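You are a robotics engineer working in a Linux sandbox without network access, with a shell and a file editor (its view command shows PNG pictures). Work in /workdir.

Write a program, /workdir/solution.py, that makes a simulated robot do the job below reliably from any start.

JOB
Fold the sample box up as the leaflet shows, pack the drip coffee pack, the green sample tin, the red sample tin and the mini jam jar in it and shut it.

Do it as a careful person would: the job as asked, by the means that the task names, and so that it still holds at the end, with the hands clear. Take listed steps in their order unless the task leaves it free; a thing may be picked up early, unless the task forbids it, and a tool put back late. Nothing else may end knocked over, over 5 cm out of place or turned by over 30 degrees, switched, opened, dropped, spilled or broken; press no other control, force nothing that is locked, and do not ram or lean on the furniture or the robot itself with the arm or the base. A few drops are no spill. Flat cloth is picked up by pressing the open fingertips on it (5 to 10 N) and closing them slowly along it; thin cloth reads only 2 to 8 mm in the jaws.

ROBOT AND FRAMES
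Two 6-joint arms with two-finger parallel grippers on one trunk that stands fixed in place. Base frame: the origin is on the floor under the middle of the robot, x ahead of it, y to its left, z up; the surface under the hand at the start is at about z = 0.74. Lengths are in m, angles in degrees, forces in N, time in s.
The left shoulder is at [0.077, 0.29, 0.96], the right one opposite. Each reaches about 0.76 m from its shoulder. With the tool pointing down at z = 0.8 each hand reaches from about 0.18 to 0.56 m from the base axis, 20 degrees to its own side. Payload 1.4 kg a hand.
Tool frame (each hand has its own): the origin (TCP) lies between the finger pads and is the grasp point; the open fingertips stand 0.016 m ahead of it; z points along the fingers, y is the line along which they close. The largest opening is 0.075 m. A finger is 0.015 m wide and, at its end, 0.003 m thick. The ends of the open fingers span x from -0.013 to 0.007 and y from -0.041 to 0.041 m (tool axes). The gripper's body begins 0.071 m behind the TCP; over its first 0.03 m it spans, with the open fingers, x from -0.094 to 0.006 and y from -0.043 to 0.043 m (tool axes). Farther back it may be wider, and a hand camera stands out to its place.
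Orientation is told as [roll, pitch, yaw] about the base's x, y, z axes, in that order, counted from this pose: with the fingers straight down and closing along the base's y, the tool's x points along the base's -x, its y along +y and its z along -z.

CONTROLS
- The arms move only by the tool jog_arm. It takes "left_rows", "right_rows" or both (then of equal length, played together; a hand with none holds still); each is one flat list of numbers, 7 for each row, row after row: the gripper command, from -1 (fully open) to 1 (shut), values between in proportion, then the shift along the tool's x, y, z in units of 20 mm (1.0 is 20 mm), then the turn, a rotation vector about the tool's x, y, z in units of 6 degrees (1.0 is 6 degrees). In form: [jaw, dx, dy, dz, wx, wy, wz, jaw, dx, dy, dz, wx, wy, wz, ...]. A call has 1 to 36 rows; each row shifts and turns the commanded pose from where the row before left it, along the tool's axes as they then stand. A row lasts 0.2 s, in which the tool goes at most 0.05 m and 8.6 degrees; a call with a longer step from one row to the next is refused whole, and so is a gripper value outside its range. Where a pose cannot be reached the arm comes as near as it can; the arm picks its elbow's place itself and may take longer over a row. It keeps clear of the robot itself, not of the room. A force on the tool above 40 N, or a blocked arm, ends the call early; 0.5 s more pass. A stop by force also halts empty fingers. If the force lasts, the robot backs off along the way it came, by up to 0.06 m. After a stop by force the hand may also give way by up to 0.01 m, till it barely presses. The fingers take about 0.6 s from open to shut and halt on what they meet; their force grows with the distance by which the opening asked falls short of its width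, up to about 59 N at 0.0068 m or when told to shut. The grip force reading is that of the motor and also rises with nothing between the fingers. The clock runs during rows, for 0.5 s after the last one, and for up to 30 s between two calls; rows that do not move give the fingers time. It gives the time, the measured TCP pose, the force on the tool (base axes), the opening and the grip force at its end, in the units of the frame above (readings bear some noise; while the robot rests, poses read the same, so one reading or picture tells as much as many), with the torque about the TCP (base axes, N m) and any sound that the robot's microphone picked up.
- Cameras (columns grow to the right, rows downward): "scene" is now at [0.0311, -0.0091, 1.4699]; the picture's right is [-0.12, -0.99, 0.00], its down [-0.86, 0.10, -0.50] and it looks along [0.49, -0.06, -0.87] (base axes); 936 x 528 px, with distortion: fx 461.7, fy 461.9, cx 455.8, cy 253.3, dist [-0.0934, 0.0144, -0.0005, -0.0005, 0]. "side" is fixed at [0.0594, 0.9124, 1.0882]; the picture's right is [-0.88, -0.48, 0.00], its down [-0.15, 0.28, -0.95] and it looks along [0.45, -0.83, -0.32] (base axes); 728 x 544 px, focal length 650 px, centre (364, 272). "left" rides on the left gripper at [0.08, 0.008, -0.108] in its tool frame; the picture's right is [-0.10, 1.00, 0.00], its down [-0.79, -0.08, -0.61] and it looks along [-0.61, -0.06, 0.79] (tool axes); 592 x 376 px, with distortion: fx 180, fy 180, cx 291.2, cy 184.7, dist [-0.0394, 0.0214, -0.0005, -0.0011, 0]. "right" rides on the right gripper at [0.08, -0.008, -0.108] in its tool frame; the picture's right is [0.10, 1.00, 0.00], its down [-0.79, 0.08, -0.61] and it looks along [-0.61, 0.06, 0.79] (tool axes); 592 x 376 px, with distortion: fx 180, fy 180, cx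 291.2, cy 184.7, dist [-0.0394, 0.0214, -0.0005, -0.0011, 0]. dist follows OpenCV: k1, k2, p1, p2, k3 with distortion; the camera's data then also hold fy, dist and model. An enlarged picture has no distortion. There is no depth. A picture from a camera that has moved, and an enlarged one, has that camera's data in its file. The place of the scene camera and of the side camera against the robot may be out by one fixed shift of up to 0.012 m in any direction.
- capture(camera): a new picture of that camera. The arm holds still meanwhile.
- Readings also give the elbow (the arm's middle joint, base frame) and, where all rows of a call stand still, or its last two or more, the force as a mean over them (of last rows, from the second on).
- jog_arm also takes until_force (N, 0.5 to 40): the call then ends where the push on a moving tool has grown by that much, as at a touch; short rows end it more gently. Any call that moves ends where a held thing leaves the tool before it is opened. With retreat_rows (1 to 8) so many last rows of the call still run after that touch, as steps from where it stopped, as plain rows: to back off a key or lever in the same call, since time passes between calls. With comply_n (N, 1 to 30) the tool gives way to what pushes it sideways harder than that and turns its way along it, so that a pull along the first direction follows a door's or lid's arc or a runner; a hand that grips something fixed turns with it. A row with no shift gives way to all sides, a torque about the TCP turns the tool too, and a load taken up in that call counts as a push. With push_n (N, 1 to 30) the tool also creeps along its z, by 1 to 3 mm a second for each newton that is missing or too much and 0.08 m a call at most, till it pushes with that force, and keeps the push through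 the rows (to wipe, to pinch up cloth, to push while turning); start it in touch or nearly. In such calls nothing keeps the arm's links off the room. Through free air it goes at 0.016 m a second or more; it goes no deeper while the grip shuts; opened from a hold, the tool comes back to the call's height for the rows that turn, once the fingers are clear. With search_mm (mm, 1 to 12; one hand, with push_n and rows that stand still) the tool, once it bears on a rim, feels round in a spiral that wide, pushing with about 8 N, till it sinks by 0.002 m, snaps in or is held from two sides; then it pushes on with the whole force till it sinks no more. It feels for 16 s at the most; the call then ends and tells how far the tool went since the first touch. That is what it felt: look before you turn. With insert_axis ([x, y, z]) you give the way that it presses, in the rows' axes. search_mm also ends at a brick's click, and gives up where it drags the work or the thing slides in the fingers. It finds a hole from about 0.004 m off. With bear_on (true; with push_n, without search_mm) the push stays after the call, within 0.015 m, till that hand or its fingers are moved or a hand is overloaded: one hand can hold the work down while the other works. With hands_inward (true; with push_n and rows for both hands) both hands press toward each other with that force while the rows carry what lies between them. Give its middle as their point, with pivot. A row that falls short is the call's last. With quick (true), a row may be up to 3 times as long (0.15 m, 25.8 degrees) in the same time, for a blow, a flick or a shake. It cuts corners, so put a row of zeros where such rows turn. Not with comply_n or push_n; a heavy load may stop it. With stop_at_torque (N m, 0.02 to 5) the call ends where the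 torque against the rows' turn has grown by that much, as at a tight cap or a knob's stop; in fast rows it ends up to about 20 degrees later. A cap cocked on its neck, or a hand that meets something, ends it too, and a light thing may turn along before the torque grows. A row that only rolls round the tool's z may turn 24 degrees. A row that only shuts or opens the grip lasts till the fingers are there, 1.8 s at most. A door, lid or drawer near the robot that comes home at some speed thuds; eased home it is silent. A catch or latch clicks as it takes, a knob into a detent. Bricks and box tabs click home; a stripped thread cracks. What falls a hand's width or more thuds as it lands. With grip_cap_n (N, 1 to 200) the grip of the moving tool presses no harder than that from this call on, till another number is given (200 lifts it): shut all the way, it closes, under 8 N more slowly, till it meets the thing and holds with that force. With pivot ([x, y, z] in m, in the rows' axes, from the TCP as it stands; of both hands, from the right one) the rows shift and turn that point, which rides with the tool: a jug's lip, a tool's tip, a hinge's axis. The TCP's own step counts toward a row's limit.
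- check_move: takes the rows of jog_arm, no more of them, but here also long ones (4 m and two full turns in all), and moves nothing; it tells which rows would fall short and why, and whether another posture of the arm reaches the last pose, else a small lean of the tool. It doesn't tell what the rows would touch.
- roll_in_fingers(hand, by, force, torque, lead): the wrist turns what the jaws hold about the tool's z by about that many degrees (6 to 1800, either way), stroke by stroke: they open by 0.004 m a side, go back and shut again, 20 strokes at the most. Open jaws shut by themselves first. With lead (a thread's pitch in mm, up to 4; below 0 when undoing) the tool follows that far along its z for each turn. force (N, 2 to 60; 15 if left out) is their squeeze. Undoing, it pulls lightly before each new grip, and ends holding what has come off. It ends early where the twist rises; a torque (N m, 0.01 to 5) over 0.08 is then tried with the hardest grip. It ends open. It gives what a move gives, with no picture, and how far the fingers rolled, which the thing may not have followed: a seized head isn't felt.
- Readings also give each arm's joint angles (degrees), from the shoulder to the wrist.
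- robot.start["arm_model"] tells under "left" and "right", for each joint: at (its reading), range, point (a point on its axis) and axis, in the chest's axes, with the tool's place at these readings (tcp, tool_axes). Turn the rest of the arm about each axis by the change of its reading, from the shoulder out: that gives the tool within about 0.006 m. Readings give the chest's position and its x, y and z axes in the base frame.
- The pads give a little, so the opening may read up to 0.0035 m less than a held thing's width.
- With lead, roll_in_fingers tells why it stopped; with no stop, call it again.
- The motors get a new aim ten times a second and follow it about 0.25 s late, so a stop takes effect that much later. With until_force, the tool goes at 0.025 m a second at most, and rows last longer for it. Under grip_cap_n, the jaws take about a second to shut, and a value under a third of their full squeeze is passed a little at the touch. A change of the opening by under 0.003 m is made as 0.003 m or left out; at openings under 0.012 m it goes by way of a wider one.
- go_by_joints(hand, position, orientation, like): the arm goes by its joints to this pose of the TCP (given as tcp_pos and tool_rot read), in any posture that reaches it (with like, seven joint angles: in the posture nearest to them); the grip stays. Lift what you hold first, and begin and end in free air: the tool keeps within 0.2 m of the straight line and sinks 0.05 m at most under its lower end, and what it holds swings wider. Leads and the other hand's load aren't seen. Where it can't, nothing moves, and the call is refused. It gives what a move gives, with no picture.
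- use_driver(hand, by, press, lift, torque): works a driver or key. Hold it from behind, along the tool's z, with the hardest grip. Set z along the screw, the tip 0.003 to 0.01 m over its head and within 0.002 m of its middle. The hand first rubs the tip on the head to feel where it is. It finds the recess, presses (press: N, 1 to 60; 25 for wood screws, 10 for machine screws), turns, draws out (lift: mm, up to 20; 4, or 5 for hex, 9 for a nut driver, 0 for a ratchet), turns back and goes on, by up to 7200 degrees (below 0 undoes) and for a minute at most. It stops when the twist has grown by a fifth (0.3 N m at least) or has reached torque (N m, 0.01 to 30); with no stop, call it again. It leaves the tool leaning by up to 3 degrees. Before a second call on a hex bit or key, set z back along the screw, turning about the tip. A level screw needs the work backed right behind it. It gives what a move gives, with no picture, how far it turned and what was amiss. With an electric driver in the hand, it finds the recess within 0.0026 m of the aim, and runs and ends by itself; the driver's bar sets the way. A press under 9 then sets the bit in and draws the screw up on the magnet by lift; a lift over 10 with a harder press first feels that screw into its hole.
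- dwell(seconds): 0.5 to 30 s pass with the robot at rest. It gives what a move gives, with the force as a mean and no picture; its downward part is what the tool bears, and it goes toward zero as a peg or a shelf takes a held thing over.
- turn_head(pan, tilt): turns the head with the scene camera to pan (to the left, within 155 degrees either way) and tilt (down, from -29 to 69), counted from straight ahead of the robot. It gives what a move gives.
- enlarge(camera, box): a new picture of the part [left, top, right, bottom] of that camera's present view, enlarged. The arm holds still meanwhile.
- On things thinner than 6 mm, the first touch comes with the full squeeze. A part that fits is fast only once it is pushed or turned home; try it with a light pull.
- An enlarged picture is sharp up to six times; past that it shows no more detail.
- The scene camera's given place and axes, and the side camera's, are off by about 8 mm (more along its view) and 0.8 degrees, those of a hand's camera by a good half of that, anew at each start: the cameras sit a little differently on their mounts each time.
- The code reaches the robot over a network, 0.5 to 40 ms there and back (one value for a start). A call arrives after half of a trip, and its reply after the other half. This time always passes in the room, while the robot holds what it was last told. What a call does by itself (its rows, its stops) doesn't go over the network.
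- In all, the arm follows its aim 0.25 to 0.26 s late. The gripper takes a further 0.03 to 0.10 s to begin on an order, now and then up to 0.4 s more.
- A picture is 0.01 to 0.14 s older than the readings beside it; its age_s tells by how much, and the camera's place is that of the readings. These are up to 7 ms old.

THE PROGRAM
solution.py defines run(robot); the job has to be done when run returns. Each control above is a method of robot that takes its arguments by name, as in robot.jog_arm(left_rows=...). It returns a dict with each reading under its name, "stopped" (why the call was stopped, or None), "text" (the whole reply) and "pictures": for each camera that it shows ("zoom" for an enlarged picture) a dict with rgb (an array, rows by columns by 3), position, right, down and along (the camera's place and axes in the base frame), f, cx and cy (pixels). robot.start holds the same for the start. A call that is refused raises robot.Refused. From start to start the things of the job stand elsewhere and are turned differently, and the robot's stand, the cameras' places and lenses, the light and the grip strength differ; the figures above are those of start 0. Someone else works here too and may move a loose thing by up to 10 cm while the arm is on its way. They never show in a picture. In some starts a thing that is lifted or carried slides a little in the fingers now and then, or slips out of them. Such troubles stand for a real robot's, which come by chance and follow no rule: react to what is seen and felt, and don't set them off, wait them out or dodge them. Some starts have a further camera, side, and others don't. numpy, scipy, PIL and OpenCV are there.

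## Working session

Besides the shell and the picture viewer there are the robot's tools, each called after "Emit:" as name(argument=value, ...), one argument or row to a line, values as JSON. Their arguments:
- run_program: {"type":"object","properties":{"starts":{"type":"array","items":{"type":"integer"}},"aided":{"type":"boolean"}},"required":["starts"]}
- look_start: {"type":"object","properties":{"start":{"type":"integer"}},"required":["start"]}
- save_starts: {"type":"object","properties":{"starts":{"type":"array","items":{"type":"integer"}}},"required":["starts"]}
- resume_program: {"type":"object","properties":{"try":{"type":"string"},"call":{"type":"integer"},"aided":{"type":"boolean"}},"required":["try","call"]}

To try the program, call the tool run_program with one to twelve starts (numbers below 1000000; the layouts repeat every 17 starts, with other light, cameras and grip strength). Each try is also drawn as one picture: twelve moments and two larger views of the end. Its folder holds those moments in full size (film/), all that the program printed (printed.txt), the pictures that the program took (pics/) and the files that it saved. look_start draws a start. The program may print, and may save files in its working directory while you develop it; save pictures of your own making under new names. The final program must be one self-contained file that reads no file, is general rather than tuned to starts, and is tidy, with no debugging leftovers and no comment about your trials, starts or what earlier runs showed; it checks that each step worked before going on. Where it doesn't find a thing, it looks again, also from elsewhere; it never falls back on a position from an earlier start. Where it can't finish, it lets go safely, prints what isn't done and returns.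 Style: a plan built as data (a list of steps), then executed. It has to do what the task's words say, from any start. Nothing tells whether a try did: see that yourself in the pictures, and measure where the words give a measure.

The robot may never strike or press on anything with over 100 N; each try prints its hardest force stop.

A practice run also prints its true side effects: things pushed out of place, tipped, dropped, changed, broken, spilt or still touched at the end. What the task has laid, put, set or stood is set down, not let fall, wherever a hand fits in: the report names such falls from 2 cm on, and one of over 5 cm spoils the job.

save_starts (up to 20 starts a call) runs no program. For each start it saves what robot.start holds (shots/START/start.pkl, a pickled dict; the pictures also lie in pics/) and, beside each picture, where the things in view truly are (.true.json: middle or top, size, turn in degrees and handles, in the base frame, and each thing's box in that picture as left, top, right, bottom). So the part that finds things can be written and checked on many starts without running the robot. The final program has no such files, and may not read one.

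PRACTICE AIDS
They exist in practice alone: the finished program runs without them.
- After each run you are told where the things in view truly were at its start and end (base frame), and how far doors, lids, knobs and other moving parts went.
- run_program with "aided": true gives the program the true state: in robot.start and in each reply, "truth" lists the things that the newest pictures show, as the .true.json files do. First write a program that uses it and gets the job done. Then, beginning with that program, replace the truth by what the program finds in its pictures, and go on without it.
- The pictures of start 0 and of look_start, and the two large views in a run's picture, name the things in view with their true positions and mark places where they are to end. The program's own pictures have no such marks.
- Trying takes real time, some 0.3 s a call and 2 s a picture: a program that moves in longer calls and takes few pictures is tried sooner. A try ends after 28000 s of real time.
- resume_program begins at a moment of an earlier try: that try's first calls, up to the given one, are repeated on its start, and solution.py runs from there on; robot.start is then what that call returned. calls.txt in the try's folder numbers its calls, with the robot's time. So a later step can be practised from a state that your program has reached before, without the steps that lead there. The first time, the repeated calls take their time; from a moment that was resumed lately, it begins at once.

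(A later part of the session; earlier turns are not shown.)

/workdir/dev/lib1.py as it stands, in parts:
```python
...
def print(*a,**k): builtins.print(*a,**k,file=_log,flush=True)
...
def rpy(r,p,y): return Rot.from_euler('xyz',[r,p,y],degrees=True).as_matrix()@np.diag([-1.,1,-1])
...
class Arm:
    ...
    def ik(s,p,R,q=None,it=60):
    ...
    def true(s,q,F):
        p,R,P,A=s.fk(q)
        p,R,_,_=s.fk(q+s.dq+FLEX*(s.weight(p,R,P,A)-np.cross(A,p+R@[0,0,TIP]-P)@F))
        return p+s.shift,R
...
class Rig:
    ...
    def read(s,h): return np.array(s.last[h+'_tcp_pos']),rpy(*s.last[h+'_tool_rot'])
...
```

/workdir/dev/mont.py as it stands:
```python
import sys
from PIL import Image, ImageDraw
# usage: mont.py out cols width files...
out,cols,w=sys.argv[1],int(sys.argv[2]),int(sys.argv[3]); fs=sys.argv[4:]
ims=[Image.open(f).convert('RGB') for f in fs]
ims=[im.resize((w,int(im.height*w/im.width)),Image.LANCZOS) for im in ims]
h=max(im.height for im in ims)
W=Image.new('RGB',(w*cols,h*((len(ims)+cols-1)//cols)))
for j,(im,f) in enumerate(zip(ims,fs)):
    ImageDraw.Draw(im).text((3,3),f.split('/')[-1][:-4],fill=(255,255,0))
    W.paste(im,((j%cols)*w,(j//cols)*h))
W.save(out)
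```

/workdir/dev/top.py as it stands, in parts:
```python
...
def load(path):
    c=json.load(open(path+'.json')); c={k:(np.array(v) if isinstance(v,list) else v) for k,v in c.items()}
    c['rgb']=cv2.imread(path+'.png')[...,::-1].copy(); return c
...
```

```bash
cd /workdir; python3 dev/mont.py m.png 3 600 $(ls runs/087_start12/pics/*png | tail -3); cat dev/pnp.py dev/fitarm.py dev/top.py dev/k.py dev/mock.py
```

```text
import pickle,numpy as np,cv2,sys
from scipy.spatial.transform import Rotation as Rot
from scipy.optimize import least_squares
from scipy.ndimage import map_coordinates
sys.path.insert(0,'dev'); from top import proj
HALF=[(0,-183.3),(30.3,-183.3),(32,-186.5),(63,-186.5),(65,-183.3),(81.1,-183.3),(84.4,-136),(84.4,-129.4),(88,-129.4),None,(90,-134.3),(125.3,-134.3),(135.1,-114.2),(135.1,-76),(137,-76),(137,76),(135.1,76),(135.1,114.2),(125.3,134.3),(90,134.3),None,
 (82.6,136.3),(90.2,138),(99,143),(106.4,151.9),(115.1,165),(124.2,181.7),(124.2,254.6),(82.6,270.7),(82.6,277.8),(77,277.8),(65.5,319.5),(0,319.5)]
def samples(step=5):
    P=[];T=[]
    for a,b in zip(HALF,HALF[1:]):
        if a is None or b is None: continue
        a=np.array(a,float);b=np.array(b,float);L=np.linalg.norm(b-a)
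        if L<8: continue
        for s in np.linspace(3,L-3,max(1,int(L/step))):
            p=a+(b-a)*s/L; n=np.array([b[1]-a[1],a[0]-b[0]])/L
            for m in (1,-1): P.append([m*p[0],p[1],0]);T.append([m*n[0],n[1],0])
    return np.array(P)/1000,np.array(T)
def moved(c,x):
    R=Rot.from_rotvec(x[3:]).as_matrix(); d=dict(c)
    d['position']=c['position']+x[:3]
    for k in('right','down','along'): d[k]=R@c[k]
    return d
def feat(c):
    im=cv2.GaussianBlur(c['rgb'].astype(np.float32),(0,0),0.6); return im[...,0]-im[...,2],im.max(2)
def fit(c,P,N,reach=(25,12,5,3,2),show=None):
    f,v=feat(c); H,W=f.shape; x=np.zeros(6)
    lo,hi=np.percentile(f,[20,97]); 
    for r in reach:
        d=moved(c,x); uv=proj(d,P); n=proj(d,P+0.001*N)-uv
        t=proj(d,P+0.001*np.cross([0,0,1],N))-uv; t/=np.linalg.norm(t,axis=1)[:,None]; n=n-(n*t).sum(1)[:,None]*t; n/=np.linalg.norm(n,axis=1)[:,None]
        D=P-d['position']; ok=(D@d['along']>0.4*np.linalg.norm(D,axis=1))&(uv[:,0]>3)&(uv[:,0]<W-4)&(uv[:,1]>3)&(uv[:,1]<H-4)
        s=np.arange(-r-3,r+3.01,0.5); Q=uv[:,None]+s[None,:,None]*n[:,None]
        F=map_coordinates(f,[Q[...,1]-.5,Q[...,0]-.5],order=1,mode='nearest'); V=map_coordinates(v,[Q[...,1]-.5,Q[...,0]-.5],order=1,mode='nearest')
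        G=F[:,4:-8]-F[:,8:-4]; G=G*(V[:,12:]>0.45*V[:,:-12])*(F[:,12:]<(lo+hi)/2)
        k=np.clip(G.argmax(1),1,G.shape[1]-2); i=np.arange(len(k)); g0,g1,g2=G[i,k-1],G[i,k],G[i,k+1]
        ok&=g1>0.25*(hi-lo); e=s[6:-6][k]+0.5*np.clip((g0-g2)/(2*(g0-2*g1+g2)-1e-9),-1,1)
        tgt=uv+e[:,None]*n
        res=lambda x:np.r_[((proj(moved(c,x),P[ok])-tgt[ok])*n[ok]).sum(1),x[:3]/0.03,x[3:]/0.1]
        x=least_squares(res,x,loss='cauchy',f_scale=max(0.4,r/6),x_scale=[.01]*3+[.05]*3).x
    rr=res(x)[:-6]
    if show is not None:
        im=cv2.resize(c['rgb'],None,fx=2,fy=2)
        for p,o in zip(proj(moved(c,x),P),ok):
            if np.abs(p).max()<3000: cv2.circle(im,(int(2*p[0]),int(2*p[1])),2,(0,255,0) if o else (255,0,0),-1)
        show.append(im)
    return moved(c,x),x,np.median(np.abs(rr)),ok.sum()
def boxpose(truth):
    T={t['name'].replace('sample box ',''):t for t in truth}
    M={'sample box':(0,0),'left side':(-111.75,0),'right side':(111.75,0),'front wall':(0,-104.2),'back wall':(0,104.2),'lid':(0,203.5),'lid flap':(0,298.5),'wall top':(0,-132.5),'inner wall':(0,-161.2)}
    a=np.array([M[k] for k in M if k in T])/1000; b=np.array([T[k]['centre'][:2] for k in M if k in T])
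    za=(a-a.mean(0))@[1,1j]; zb=(b-b.mean(0))@[1,1j]; y=np.angle((zb*za.conj()).sum())
    R=Rot.from_rotvec([0,0,y]).as_matrix(); return np.r_[b.mean(0)-R[:2,:2]@a.mean(0),0.743],R,np.degrees(y)
if __name__=='__main__':
    np.set_printoptions(precision=1,suppress=True,linewidth=200)
    exec(open('dev/lib0.py').read().split('import builtins')[0]); np.set_printoptions(precision=1,suppress=True,linewidth=200)
    start,shots=pickle.load(open(sys.argv[1]+'/shots.pkl','rb')); P0,N0=samples(); show=[]; out=[]
    c0,Rb,y=boxpose(start['truth']+shots[0][4]['truth']+shots[1][4]['truth']+shots[6][4]['truth']); print(c0*1000,y)
    for h,tag,cmd,last,r in shots:
        c=list(r['pictures'].values())[0]
        bc=tr(r).get('sample box'); c1=c0 if bc is None else c0+np.r_[np.array(bc['centre'][:2])-tr(start)['sample box']['centre'][:2],0]
        d,x,e,n=fit(c,P0@Rb.T+c1,N0@Rb.T,show=show)
        if h=='scene': print(h,x[:3]*1000,np.degrees(x[3:]),round(e,2),n); continue
        p=np.array(last[h+'_tcp_pos']);R=rpy(*last[h+'_tool_rot']); tip=p+R@[0,0,0.016]; Q=Rot.from_rotvec(x[3:]).as_matrix()
        dt=d['position']+Q@(tip-c['position'])-tip
        print(h,tag,'tip',dt*1000,'tool',R.T@dt*1000,'rot',np.degrees(R.T@x[3:]),round(e,2),n,(c1-c0)[:2]*1000)
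        out.append((h,tag,cmd,last,c,d))
    pickle.dump(out,open(sys.argv[1]+'/pnp.pkl','wb'))
    cv2.imwrite('m.png',np.vstack([np.hstack([cv2.resize(show[i+j],(790,500)) for j in (0,2)]) for i in (8,12,26)])[...,::-1])
import pickle,numpy as np,sys
from scipy.optimize import least_squares
exec(open('dev/lib0.py').read().split('import builtins')[0]); np.set_printoptions(precision=2,suppress=True,linewidth=200)
run=sys.argv[1]
start,_=pickle.load(open(run+'/shots.pkl','rb')); D=pickle.load(open(run+'/pnp.pkl','rb'))
Z=np.array([0,0,1.]); cal={}
for h in ('left','right'):
    A=Arm(start,h); S=[]
    for hh,tag,cmd,last,c,d in D:
        if hh!=h: continue
        q=np.array(last[h+'_joint angles'])[[0,1,3,4,5,6]]; p,R,P,X=A.fk(q,True)
        pm=np.array(last[h+'_tcp_pos']);Rm=rpy(*last[h+'_tool_rot'])
        tip=p+R@[0,0,0.016]
        ext=np.cross(X,tip-P)@last[h+'_wrist_force']
        if 'free' in tag: ext=0*ext
        pts=[(1,(P[1]+P[2])/2,1.47),(2,(P[2]+P[3])/2,0.98),(3,P[4],0.47),(4,P[5],0.4),(5,p+R@[-0.03,0,-0.09],0.75)]
        g=np.array([sum(np.cross(X[j],pt-P[j])@(-9.81*m*Z) for k,pt,m in pts if k>=j) for j in range(6)])
        C=lambda c:np.c_[c['right'],c['down'],c['along']]
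        S.append(dict(tag=tag,q=q,ext=ext,g=g,p=p,R=R,pm=pm,Rm=Rm,cp=c['position'],cR=C(c),tp=d['position'],tR=C(d)))
    print('fk-reading',np.mean([s['p']-s['pm'] for s in S],0)*1000,np.std([s['p']-s['pm'] for s in S],0)*1000)
    def res(x,mode):
        out=[]
        for s in S:
            c=np.r_[[x[12]]*3,[x[13]]*3]; t=s['g']+s['ext']
            dq=x[:6]+c*t+(mode in(1,3))*x[14]*np.tanh(t/0.15)
            p1,R1=A.fk(s['q']+dq); Q=R1@s['R'].T
            cp=(mode>1)*x[15:18]/1000+s['pm']+(p1-s['p'])+Q@(s['cp']-s['pm']+s['Rm']@x[6:9]/1000); cR=Q@s['Rm']@rotm(x[9:12]+1e-9,np.linalg.norm(x[9:12]))@s['Rm'].T@s['cR']
            E=s['tR']@cR.T; tip=s['pm']+s['Rm']@[0,0,0.016]
            out.append(np.r_[(s['tp']+E@(tip-cp)-tip)*1000,np.degrees(Rot.from_matrix(E).as_rotvec())*4])
        return np.r_[np.ravel(out),x[:6]/3,x[6:9]/5,x[9:12]/0.5,x[12:15]/1,x[15:]/10]
    for mode in (0,2,3):
        r=least_squares(res,np.zeros(18),args=(mode,),loss='cauchy',f_scale=1); x=r.x; e=r.fun[:6*len(S)].reshape(-1,6)
        print(h,mode,'dq',x[:6],'cam',x[6:12],'c',x[12:15],'base',x[15:],'\n   med',np.median(np.abs(e),0),'p85',np.percentile(np.abs(e),85,axis=0))
        if mode==2: cal[h]=x
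pickle.dump(cal,open(run+'/cal.pkl','wb'))
import numpy as np,cv2,pickle,json
def proj(c,P):
    d=np.asarray(P,float)-c['position']; z=d@np.array(c['along']); x=d@np.array(c['right'])/z; y=d@np.array(c['down'])/z
    if 'dist' in c:
        k1,k2,p1,p2,k3=c['dist']; r=x*x+y*y; g=1+k1*r+k2*r*r+k3*r**3
        x,y=x*g+2*p1*x*y+p2*(r+2*x*x), y*g+p1*(r+2*y*y)+2*p2*x*y
    return np.stack([c['cx']+c['f']*x,c['cy']+c.get('fy',c['f'])*y],-1)
def top(c,z=0.74,x=(0.0,0.95),y=(-0.6,0.8),res=0.003):
    X,Y=np.meshgrid(np.arange(x[1],x[0],-res),np.arange(y[1],y[0],-res),indexing='ij')
    uv=proj(c,np.stack([X,Y,0*X+z],-1)).astype(np.float32)
    im=cv2.remap(c['rgb'],uv[...,0],uv[...,1],cv2.INTER_LINEAR)
    return im
def load(path):
    c=json.load(open(path+'.json')); c={k:(np.array(v) if isinstance(v,list) else v) for k,v in c.items()}
    c['rgb']=cv2.imread(path+'.png')[...,::-1].copy(); return c
if __name__=='__main__':
    ims=[]
    for i in range(17):
        c=pickle.load(open(f'shots/{i}/start.pkl','rb'))['pictures']['scene']
        im=top(c).copy()
        for x in np.arange(0,0.95,0.1): cv2.line(im,(0,int((0.95-x)/0.003)),(999,int((0.95-x)/0.003)),(255,255,0) if abs(x-0.5)<.01 else (0,160,200),1)
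        for y in np.arange(-0.6,0.8,0.1): cv2.line(im,(int((0.8-y)/0.003),0),(int((0.8-y)/0.003),999),(255,255,0) if abs(y)<.01 else (0,160,200),1)
        cv2.putText(im,str(i),(5,25),0,0.9,(255,0,0),2); ims.append(im)
    ims+=[0*im]*3
    cv2.imwrite('m.png',np.vstack([np.hstack(ims[k*4:k*4+4]) for k in range(5)])[...,::-1])
import os; os.chdir('/tmp')
exec(open('/workdir/dev/lib1.py').read()); del print
st=pickle.load(open('/workdir/shots/12/start.pkl','rb')); A={h:Arm(st,h) for h in HANDS}
def ok(h,tip,R):
    w=W(tip,R); best=None
    for q0 in (None,[0,60,60,40,90,0],[0,60,60,40,90,90],[0,60,60,40,90,-90]):
        q,e=A[h].ik(w.p,R,q0)
        if best is None or e<best[1]-1e-4: best=q,e
    q,e=best
    return -round(e*1000) if e>1e-3 else round(min((q-A[h].lim[:,0]).min(),(A[h].lim[:,1]-q).min()))
"""dry run: python dev/mock.py START  (kinematics only; a floor at the table)"""
import sys,pickle,json,runpy,os,numpy as np
from scipy.spatial.transform import Rotation as Rot
os.chdir('/tmp'); G=runpy.run_path('/workdir/dev/lib1.py'); n=sys.argv[1]
class Robot:
    class Refused(Exception): pass
    def __init__(s):
        s.start=pickle.load(open(f'/workdir/shots/{n}/start.pkl','rb')); T={}
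        for c in ('scene','left','right','side'):
            for t in json.load(open(f'/workdir/shots/{n}/pics/000_{c}.true.json'))['things']: T[t['name'],tuple(t.get('centre',()))]=t
        s.start['truth']=list(T.values())
        if len(sys.argv)>2:
            for t in s.start['truth']:
                if t['name']=='sample box': t['centre'][:2]=map(float,sys.argv[2:4]); t['yaw']=0
        pass; s.r={k:v for k,v in s.start.items()}; s.A={h:G['Arm'](s.start,h) for h in G['HANDS']}
        s.c={h:(np.array(s.r[h+'_tcp_pos']),G['rpy'](*s.r[h+'_tool_rot'])) for h in G['HANDS']}
    def jog_arm(s,**k):
        s.r=dict(s.r,stopped=None)
        for h in G['HANDS']:
            if h+'_rows' not in k: continue
            rows=np.reshape(k[h+'_rows'],(-1,7)); p,R=s.c[h]; assert len(rows)<=36
            for r in rows:
                assert np.linalg.norm(r[1:4])<=2.5 and np.linalg.norm(r[4:])*6<=8.6 and abs(r[0])<=1,r
                p=p+R@r[1:4]*0.02; R=R@Rot.from_rotvec(np.radians(6*r[4:])).as_matrix()
            s.c[h]=(p,R); q,e=s.A[h].ik(p,R,np.array(s.r[h+'_joint angles'])[[0,1,3,4,5,6]])
            if e>0.002: print('cmd out of reach',h,p,q.round(),e)
            p=np.r_[p[:2],max(p[2],0.757)]; q,e=s.A[h].ik(p,R,q)
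            s.r.update({h+'_tcp_pos':list(p),h+'_tool_rot':list(G['torpy'](R)),h+'_joint angles':list(np.insert(q,2,0)),h+'_opening':max(0.06,(1-rows[-1][0])*0.0375)})
        s.r['time_s']+=len(rows)*0.2+0.5; return s.r
    def go_by_joints(s,hand,position,orientation,like=None):
        s.c[hand]=(np.array(position),G['rpy'](*orientation)); s.r[hand+'_joint angles']=like or s.r[hand+'_joint angles']; return s.jog_arm(**{hand+'_rows':[-1,0,0,0,0,0,0]})
    def capture(s,camera): return {'pictures':{camera:s.start['pictures'][camera]},'truth':s.start['truth']}
    def enlarge(s,camera,box): return {'pictures':{'zoom':s.start['pictures'][camera]}}
    def dwell(s,seconds): return s.r
    def turn_head(s,pan,tilt): return s.r
r=Robot()
try: runpy.run_path('/workdir/solution.py')['run'](r); print('ok',r.r['time_s'])
except Exception as e:
    import traceback; print(repr(e),[(f.name,f.lineno) for f in traceback.extract_tb(e.__traceback__)]); os.system('tail -2 /tmp/log.txt')
os.system("grep '!!' /tmp/log.txt | head -12")
```

View /workdir/m.png

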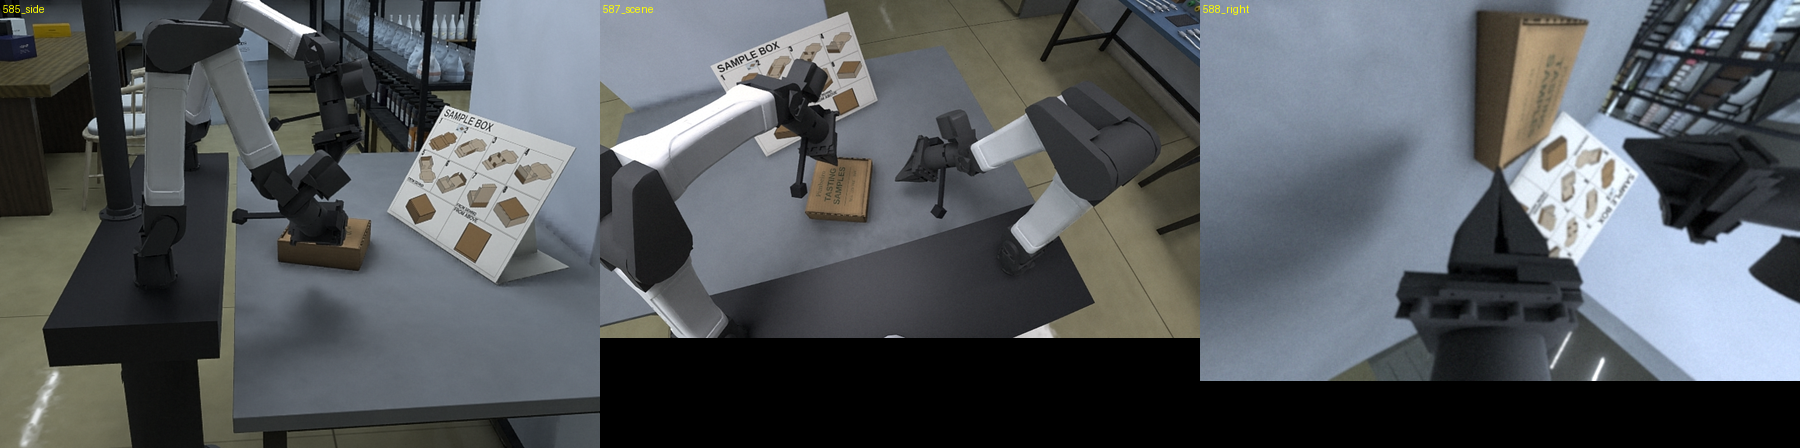

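```bash
cd /workdir; ls runs/0[5-8]*/pics/*_left.png runs/0[5-8]*/pics/*_right.png | tr '\n' ' '; python3 - <<'E'
import json,numpy as np
for i in range(17):
    T={}
    for c in ('scene','left','right','side'):
        try:
            for t in json.load(open(f'shots/{i}/pics/000_{c}.true.json'))['things']: T[t['name'],tuple(t.get('centre',()))]=t
        except FileNotFoundError: pass
    s=f'{i:2d} '
    for (n,c),t in sorted(T.items()):
        if n=='sample box': s+=f"BOX {c[0]:.2f},{c[1]:.2f},{t['yaw']:.0f} z{c[2]} "
        elif 'leaflet' in n: s+=f"leaf {c[0]:.2f},{c[1]:.2f},{t['yaw']:.0f} "
        elif not n.startswith('sample box'): s+=f"{n.split()[-1][:3]} {c[0]:.2f},{c[1]:.2f}({np.hypot(c[0]-.06,c[1]+.3):.2f}) "
    print(s)
E
```

```text
runs/056_start12/pics/149_left.png runs/056_start12/pics/151_left.png runs/057_start12/pics/136_left.png runs/057_start12/pics/138_left.png runs/059_start12/pics/137_left.png runs/059_start12/pics/159_left.png runs/059_start12/pics/161_left.png runs/067_start12/pics/223_right.png runs/070_start12/pics/245_left.png runs/071_start12/pics/339_left.png runs/071_start12/pics/341_left.png runs/072_start12/pics/396_left.png runs/072_start12/pics/403_left.png runs/073_start12/pics/418_left.png runs/074_start12/pics/423_left.png runs/075_start12/pics/425_left.png runs/075_start12/pics/443_right.png runs/075_start12/pics/458_right.png runs/075_start12/pics/469_right.png runs/075_start12/pics/486_right.png runs/076_start12/pics/000_left.png runs/076_start12/pics/000_right.png runs/077_start12/pics/503_right.png runs/077_start12/pics/515_right.png runs/081_start12/pics/561_right.png runs/082_start12/pics/562_right.png runs/082_start12/pics/581_right.png runs/083_start12/pics/237_left.png runs/084_start12/pics/364_left.png runs/084_start12/pics/371_left.png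 runs/084_start12/pics/386_right.png runs/084_start12/pics/397_right.png runs/084_start12/pics/408_right.png runs/084_start12/pics/420_right.png runs/085_start12/pics/461_right.png runs/086_start12/pics/466_right.png runs/087_start12/pics/563_right.png runs/087_start12/pics/588_right.png  0 pac 0.44,-0.24(0.39) jar 0.46,-0.12(0.43) BOX 0.39,0.19,11 z0.741 tin 0.53,-0.03(0.54) tin 0.67,-0.14(0.63) 
 1 pac 0.27,-0.27(0.21) jar 0.28,-0.16(0.26) BOX 0.36,0.08,9 z0.741 tin 0.38,-0.23(0.33) tin 0.54,-0.18(0.50) 
 2 pac 0.49,-0.30(0.43) jar 0.40,-0.20(0.35) BOX 0.48,0.12,-27 z0.741 tin 0.36,-0.12(0.35) tin 0.62,-0.12(0.59) 
 3 pac 0.54,-0.16(0.50) jar 0.43,-0.26(0.37) BOX 0.41,0.13,39 z0.741 tin 0.27,-0.31(0.21) tin 0.35,-0.12(0.34) 
 4 pac 0.33,-0.19(0.29) jar 0.39,-0.04(0.42) BOX 0.44,0.28,-3 z0.741 tin 0.42,-0.19(0.37) tin 0.54,-0.02(0.56) 
 5 pac 0.54,-0.23(0.48) jar 0.40,-0.29(0.34) BOX 0.43,0.02,-19 z0.741 tin 0.31,-0.24(0.25) tin 0.65,-0.17(0.60) 
 6 pac 0.33,-0.21(0.28) jar 0.56,0.02(0.59) BOX 0.42,0.24,14 z0.741 tin 0.27,-0.03(0.34) tin 0.42,-0.15(0.39) 
 7 pac 0.44,-0.17(0.40) jar 0.53,0.05(0.59) BOX 0.46,0.29,-2 z0.741 tin 0.41,-0.07(0.42) tin 0.53,-0.03(0.54) 
 8 pac 0.27,-0.02(0.35) jar 0.61,-0.14(0.57) BOX 0.48,0.07,38 z0.741 tin 0.38,-0.14(0.35) tin 0.45,-0.22(0.40) 
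 9 pac 0.31,-0.10(0.32) jar 0.45,-0.10(0.44) BOX 0.49,0.19,43 z0.741 tin 0.36,0.02(0.44) tin 0.57,-0.14(0.54) 
10 pac 0.33,-0.27(0.27) jar 0.33,-0.14(0.31) BOX 0.38,0.13,-17 z0.741 tin 0.47,-0.28(0.41) tin 0.55,-0.17(0.50) 
11 pac 0.46,-0.04(0.48) jar 0.29,-0.15(0.27) BOX 0.37,0.20,-3 z0.741 tin 0.51,-0.14(0.48) tin 0.58,-0.03(0.58) 
12 pac 0.29,-0.31(0.23) jar 0.24,-0.14(0.24) BOX 0.35,0.10,1 z0.741 tin 0.35,-0.15(0.33) tin 0.43,-0.32(0.37) 
13 pac 0.33,-0.08(0.35) jar 0.54,0.05(0.59) BOX 0.50,0.28,21 z0.741 tin 0.31,0.03(0.41) tin 0.46,-0.03(0.49) 
14 pac 0.38,-0.08(0.39) jar 0.29,0.01(0.38) BOX 0.34,0.30,21 z0.741 tin 0.48,-0.15(0.45) tin 0.54,0.09(0.62) 
15 pac 0.45,-0.05(0.46) jar 0.36,-0.16(0.33) BOX 0.38,0.22,26 z0.741 tin 0.55,0.00(0.57) tin 0.65,-0.12(0.61) 
16 pac 0.34,-0.14(0.32) jar 0.55,0.05(0.60) BOX 0.33,0.20,-4 z0.741 tin 0.38,-0.06(0.41) tin 0.52,-0.17(0.48) 
```

```bash
cd /workdir; python3 dev/mont.py m.png 3 592 runs/056_start12/pics/149_left.png runs/057_start12/pics/136_left.png runs/059_start12/pics/159_left.png runs/067_start12/pics/223_right.png runs/070_start12/pics/245_left.png runs/071_start12/pics/339_left.png runs/083_start12/pics/237_left.png runs/084_start12/pics/364_left.png runs/084_start12/pics/420_right.png; python3 dev/mont.py m1.png 4 468 shots/{0,2,3,5,8,9,13,14,15,16,1,7}/pics/000_scene.png
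```

```text
(no output)
```

View /workdir/m.png

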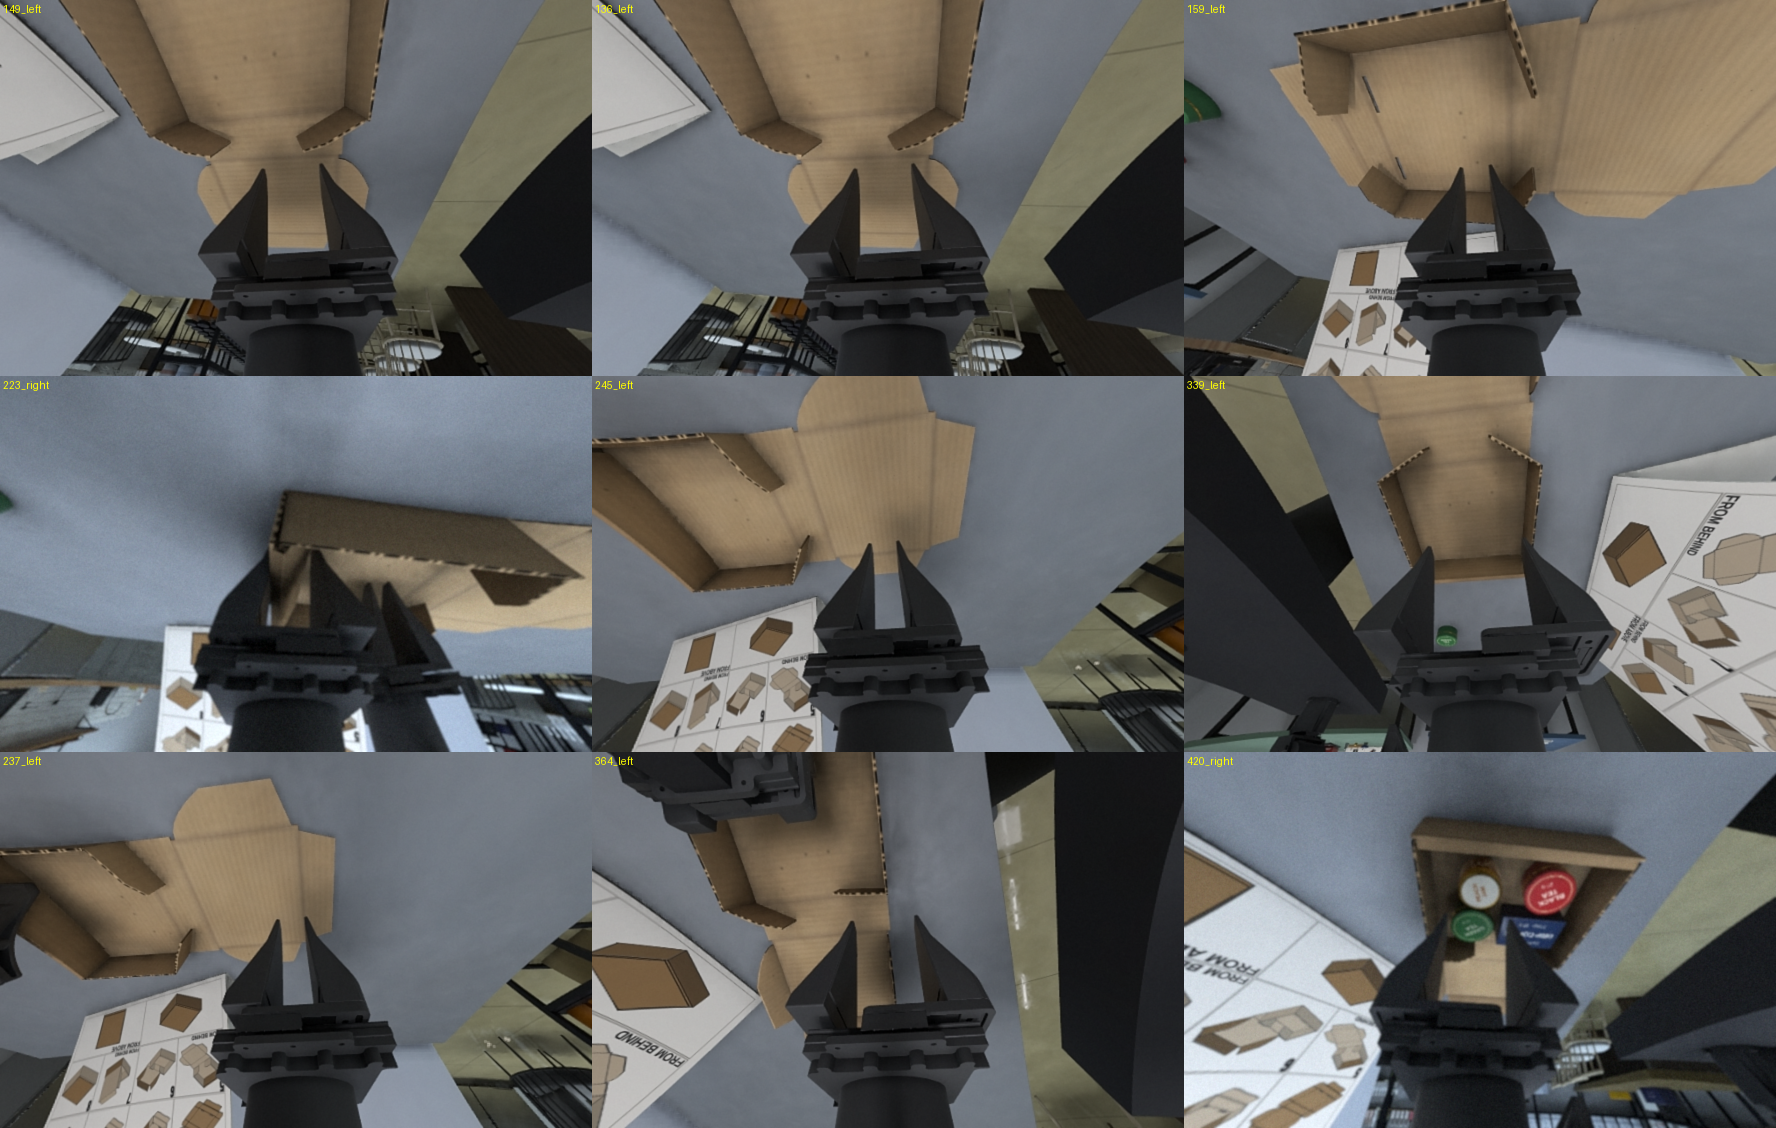

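View /workdir/m1.png

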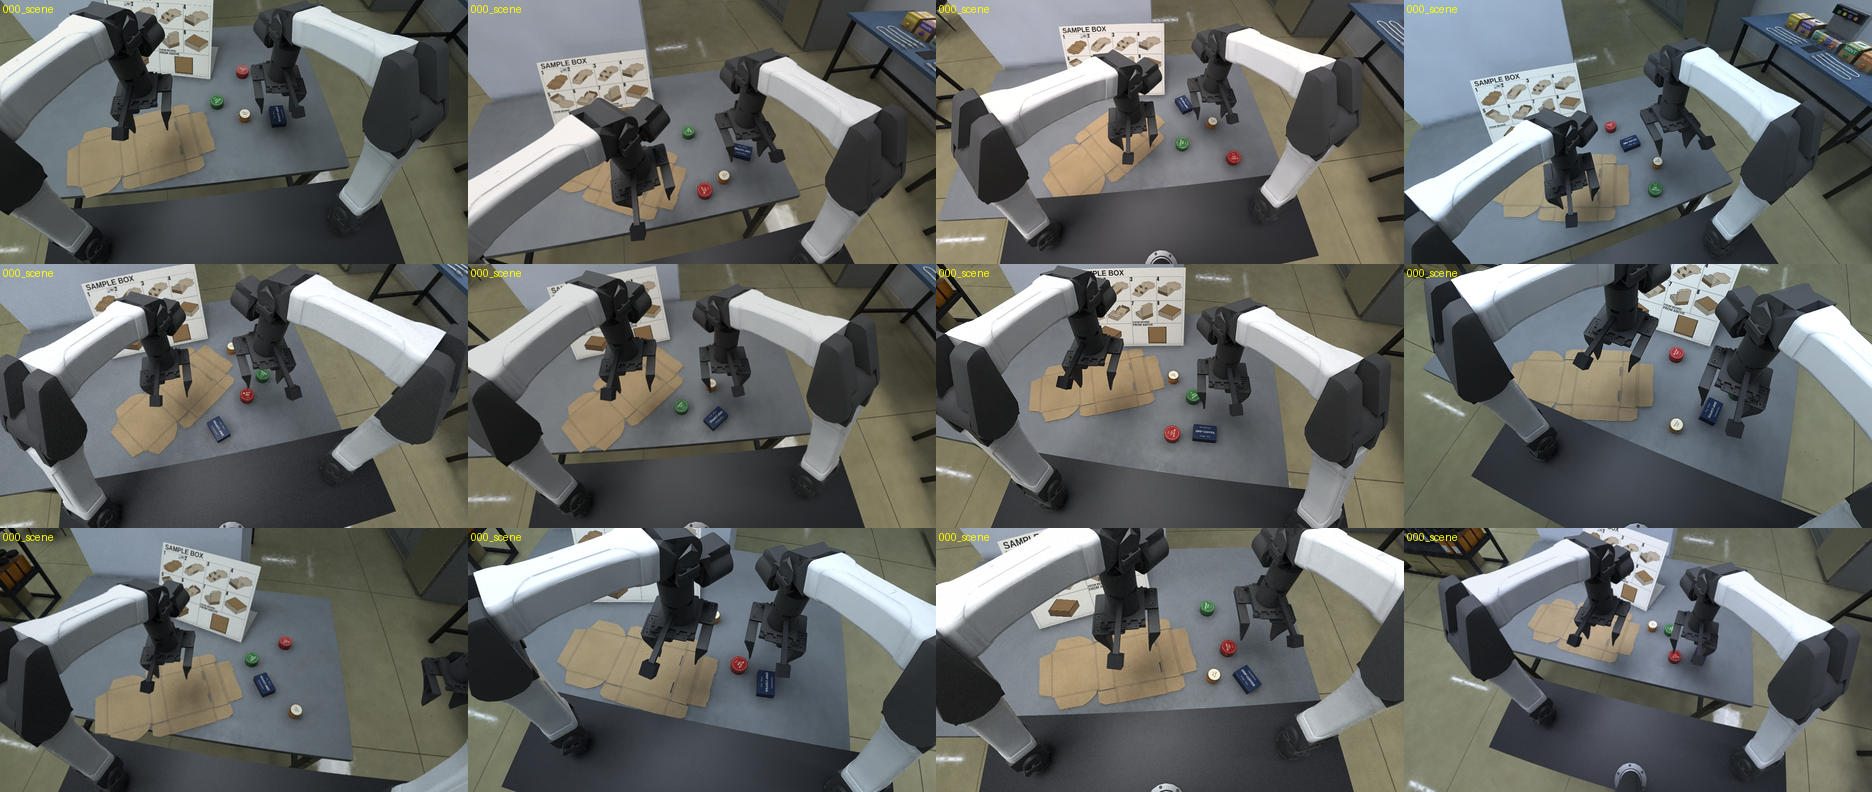

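```bash
cd /workdir; python3 - <<'E'
import pickle,numpy as np,glob,re
from scipy.spatial.transform import Rotation as Rot
np.set_printoptions(precision=1,suppress=True,linewidth=200)
exec(open('dev/k.py').read())
os.chdir('/workdir')
# when did RW drop?
for run in ('083','084'):
    rec=pickle.load(open(f'runs/{run}_start12/rec.pkl','rb')); p=None
    for (cmd,F,trim,jaw,truth,start),r in rec:
        v=truth.get('right lid wing',{}).get('now')
        if v is not None and r['time_s']>415 and (p is None or abs(v-p)>1.5): print(run,r['time_s'],v,r['left_tcp_pos'],r['left_tool_rot'])
        p=v
# offsets at the end of calls, not blocked
rows=[]
for f in sorted(glob.glob('runs/0[4-8]*_start12/rec.pkl')):
    rec=pickle.load(open(f,'rb'))
    for st_,r in rec:
        if len(st_)<6 or r.get('stopped'): continue
        cmd=st_[0]
        for h in HANDS:
            p,R=cmd[h]; pm=np.array(r[h+'_tcp_pos']); d=np.linalg.norm(p-pm)
            if d>0.04:
                q=np.array(r[h+'_joint angles'])[[0,1,3,4,5,6]]; qc,e=A[h].ik(p,R,q)
                rows.append((round(d*1000),round(np.degrees(Rot.from_matrix(R.T@rpy(*r[h+'_tool_rot'])).magnitude())),tuple((qc-q).round()),f[5:8],r['time_s'],h))
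rows=sorted(set(rows))[::-1]
seen=set()
for r in rows:
    if r[:3] in seen: continue
    seen.add(r[:3]); print(r[0],r[1],np.array(r[2]),r[3:])
    if len(seen)>22: break
E
grep -h -o "the arm was blocked[^;]*" runs/*/log.txt | sort | uniq -c
```

```text
083 418.8 83.7 [0.456, 0.3412, 0.7718] [12.8, -1.0, -84.0]
083 508.5 81.6 [0.3907, 0.3779, 0.7678] [37.6, -2.9, 6.7]
083 521.3 77.4 [0.3915, 0.3811, 0.7674] [38.8, -3.0, 5.9]
083 522.6 71.7 [0.3882, 0.391, 0.7722] [42.7, -1.7, 5.5]
084 539.5 71.7 [0.3867, 0.401, 0.8705] [3.5, -0.6, 5.4]
128 32 [ 0.  6.  4. 10. 26.  1.] ('049', 327.4, 'left')
127 32 [ 0.  6.  4. 10. 26.  1.] ('050', 343.7, 'left')
127 26 [ 0.  5.  3. 17. -5.  3.] ('070', 400.2, 'left')
124 25 [-0.  5.  3. 16. -5.  3.] ('070', 392.8, 'left')
124 17 [-0. 10.  4.  3. -1. -0.] ('042', 313.8, 'right')
111 28 [ 0.  5.  3.  9. 22.  1.] ('049', 326.3, 'left')
110 19 [-2.  5.  3. 10.  6. -3.] ('052', 302.6, 'right')
107 11 [ 1. 10.  3. -3.  6. -0.] ('043', 298.8, 'right')
105 19 [-1.  6.  4.  8. 10. -4.] ('055', 233.2, 'left')
103 18 [-1.  6.  4.  7.  9. -3.] ('055', 231.7, 'left')
103 11 [ 1.  9.  3. -2.  6. -0.] ('043', 298.1, 'right')
102 19 [ 0.  4.  3. 12. -3.  2.] ('083', 355.2, 'left')
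101 2 [  1.  10.   3. -12.   2.   2.] ('041', 293.6, 'right')
100 18 [-1.  4.  3.  9.  6. -2.] ('052', 301.8, 'right')
100 15 [-0.  7.  3.  3.  5. -1.] ('054', 304.3, 'right')
99 17 [-1.  5.  3.  8.  4. -2.] ('061', 276.6, 'right')
97 17 [-1.  6.  4.  6.  7. -2.] ('057', 206.9, 'left')
97 16 [-0.  6.  4.  5.  4.  0.] ('057', 190.6, 'right')
97 16 [-0.  6.  3.  6.  4. -0.] ('056', 211.3, 'right')
96 18 [ 0.  3.  3. 12. -3.  3.] ('083', 393.1, 'left')
96 17 [-0.  6.  3.  6.  7. -2.] ('052', 276.6, 'left')
96 17 [-0.  5.  4.  6.  7. -2.] ('059', 237.4, 'left')
96 16 [-0.  6.  4.  5.  4.  0.] ('057', 182.9, 'right')
      9 the arm was blocked
     19 the arm was blocked (hand on something outside)
```

```bash
cd /workdir; grep -h -A1 "arm was blocked" runs/*/log.txt | grep -v "^--" | paste - - | sed 's/the arm was blocked//; s/; the commanded[^\t]*//; s/ *!! stopped in//; s/(hand on something outside)/OUT/' | cut -c1-130 | sort | uniq | head -30; python3 - <<'E'
import pickle,numpy as np,cv2
ims=[]
for i in (0,3,5,8,13,1):
    d=pickle.load(open(f'shots/{i}/start.pkl','rb'))
    print(i,{k:(v['rgb'].shape,round(v['f'])) for k,v in d['pictures'].items()},[k for k in d['pictures']['left']])
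E
```

```text
   !! {'stopped': 'stopped in row 10 (left hand):  OUT	139 R press 20 [-86.4   5.6] [-12.9   2.9] 1 73.6 0.0 box 0.607 0.116 y6 t0
   !! {'stopped': 'stopped in row 10 (left hand):  OUT	190 R press 20 [-144.9    2.5] [-70.    1.9] 1 75.0 0.0 box 0.602 0.132 y7 
   !! {'stopped': 'stopped in row 11 (left hand):  OUT	123 R press 20 [-171.3    5.3] [-96.5   1.7] 2 75.0 0.0 box 0.599 0.110 y3 
   !! {'stopped': 'stopped in row 11 (left hand):  OUT	157 R press 20 [-151.8    4.4] [-77.   3.] 2 75.0 0.1 box 0.608 0.117 y6 t0
   !! {'stopped': 'stopped in row 11 (left hand):  OUT	172 R press 20 [-111.4    5.4] [-36.5   2.4] 2 75.0 0.1 box 0.608 0.131 y6 
   !! {'stopped': 'stopped in row 11 (left hand):  OUT	22 off [-0.   4.9] [71.4 27.1] 3 74.8 0.0 box 0.353 0.103 y1 t0 L=27
   !! {'stopped': 'stopped in row 15 (left hand):  OUT	96 off [-92.1   3.4] [-21.2  26.9] 3 74.8 1.2 box 0.537 0.059 y13 t0 L=67
   !! {'stopped': 'stopped in row 19 (left hand):  OUT	144 roll 64 65 [-83.5   6.6] [-40.5  46.1] 2 58.4 0.1 box 0.607 0.117 y6 t0
   !! {'stopped': 'stopped in row 4 (left hand):  OUT	24 [82.1  0.8] [82.1  0.8] [1.3, 0.2, 0.0] 0.0 42.2 box [0.329, 0.2, 0.742] 
   !! {'stopped': 'stopped in row 4 (left hand):  OUT	30 [70.7 -1.3] [70.7 -1.3] [-1.5, -1.2, 4.9] 0.0 0.2 box [0.32, 0.199, 0.741
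   !! {'stopped': 'stopped in row 6 (left hand):  OUT	30 [-11.4  -1. ] [21.5 19.5] [2.0, -1.4, -0.9] 0.0388 0.0 23.6 [0.307, 0.204
   !! {'stopped': 'stopped in row 6 (left hand):  OUT	open [-38.7  -4.1] [29.2 27.5] [-2.2, -0.7, 2.9] 0.0749 0.0 56.2 [0.214, 0.2
   !! {'stopped': 'stopped in row 7 (left hand):  OUT	30 [-15.6  -1.6] [-15.6  -1.6] [1.4, -0.8, -0.2] 0.0 3.2 0.0 [0.335, 0.198]
   !! {'stopped': 'stopped in row 9 (left hand):  OUT	105 R press 20 [-93.    4.5] [-18.1   4.4] 3 75.0 0.1 box 0.610 0.106 y4 t0 
   !! {'stopped': 'stopped in row 9 (left hand):  OUT	25 [86.6  0.9] [86.6  0.9] [1.0, 0.4, 0.6] 0.0 0.0 box [0.325, 0.199, 0.742]
   !! {'stopped': 'stopped in row 9 (left hand):  OUT	25 [88.5  1.1] [88.5  1.1] [1.5, -1.3, 0.2] 0.0 0.1 box [0.325, 0.202, 0.742
 row 1 (right hand): 	295 psi 0 z 0.024 [-0.1 59.5] [15.3 35.9] 20 0 0.401 0.182 y4 t0 L=92 R=73 LFe=90 RFe=88 F=87 T=9 I=10 [ -0.
 row 12 (left hand): 	380 roll 115 39 [-25.    8.1] [ 0.7 30.4] -1 34.0 0.1 box 0.410 0.118 y5 t0 RW=38
 row 13 (left hand): 	366 roll 79 58 [-24.4   5.5] [13.8 38.2] 4 50.2 0.0 box 0.397 0.171 y3 t0 RW=34
 row 13 (left hand): 	367 roll 79 58 [-18.1   9.7] [18.6 42.5] 0 49.2 0.2 box 0.420 0.123 y1 t0 RW=30
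 row 13 (left hand):  OUT	352 roll 71 61 [-27.1   4.9] [14.  39.1] 2 53.4 0.1 box 0.402 0.174 y1 t0 RW=6
 row 14 (left hand):  OUT	379 roll 115 40 [-32.2   7.6] [-7.6 28.4] 2 32.2 0.4 box 0.388 0.166 y8 t0 RW=79
 row 2 (right hand): 	300 psi 6 z 0.022 [-35.6  52. ] [-3.1 45.3] [-7.1 23.3] 33 4 0.399 0.177 y1 t0 L=92 R=83 LFe=98 RFe=99 F=91 
 row 2 (right hand):  OUT	276 80,110 [-52.  62.] [-2. 22.] [-12.  15.] 64 0  t0 L=86 R=87 LFe=95 RFe=94 F=89 T=74 I=12 [ 18. -14.]
 row 3 (right hand): 	down 31 [-1.3 33.6] 8.4 21.8 [-2.2, -2.0, 2.8] box 0.402 0.177 y1 t0 L=91 R=88 LFe=90 RFe=90 F=90 T=60 I=120
 row 4 (right hand): 	down 25 [-4.2 35.4] 8.4 22.6 [-1.7, -3.1, 3.2] box 0.403 0.179 y1 t0 L=91 R=88 LFe=90 RFe=90 F=90 T=59 I=120
 row 4 (right hand): 	down 25 [-5.  35.4] 8.4 27.9 [-1.1, -0.6, 3.1] box 0.401 0.180 y1 t0 L=92 R=88 LFe=90 RFe=90 F=90 T=58 I=121
 row 7 (left hand): 	396 close 24 [-17.5  13.6] [-5.4 24.9] 1 16.6 0.7 box 0.409 0.118 y6 t0 RW=112
0 {'scene': ((528, 936, 3), 462), 'right': ((376, 592, 3), 180), 'left': ((376, 592, 3), 180), 'side': ((544, 728, 3), 650)} ['position', 'right', 'down', 'along', 'f', 'cx', 'cy', 'fy', 'dist', 'model', 'age_s', 'rgb']
3 {'scene': ((528, 936, 3), 397), 'right': ((376, 592, 3), 180), 'left': ((376, 592, 3), 180), 'side': ((544, 728, 3), 647)} ['position', 'right', 'down', 'along', 'f', 'cx', 'cy', 'fy', 'dist', 'model', 'age_s', 'rgb']
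5 {'scene': ((528, 936, 3), 416), 'right': ((376, 592, 3), 180), 'left': ((376, 592, 3), 180), 'side': ((544, 728, 3), 747)} ['position', 'right', 'down', 'along', 'f', 'cx', 'cy', 'fy', 'dist', 'model', 'age_s', 'rgb']
8 {'scene': ((528, 936, 3), 436), 'right': ((376, 592, 3), 180), 'left': ((376, 592, 3), 180), 'side': ((544, 728, 3), 667)} ['position', 'right', 'down', 'along', 'f', 'cx', 'cy', 'fy', 'dist', 'model', 'age_s', 'rgb']
13 {'scene': ((528, 936, 3), 468), 'right': ((376, 592, 3), 180), 'left': ((376, 592, 3), 180), 'side': ((544, 728, 3), 741)} ['position', 'right', 'down', 'along', 'f', 'cx', 'cy', 'fy', 'dist', 'model', 'age_s', 'rgb']
1 {'scene': ((528, 936, 3), 480), 'right': ((376, 592, 3), 180), 'left': ((376, 592, 3), 180), 'side': ((544, 728, 3), 747)} ['position', 'right', 'down', 'along', 'f', 'cx', 'cy', 'fy', 'dist', 'model', 'age_s', 'rgb']
```

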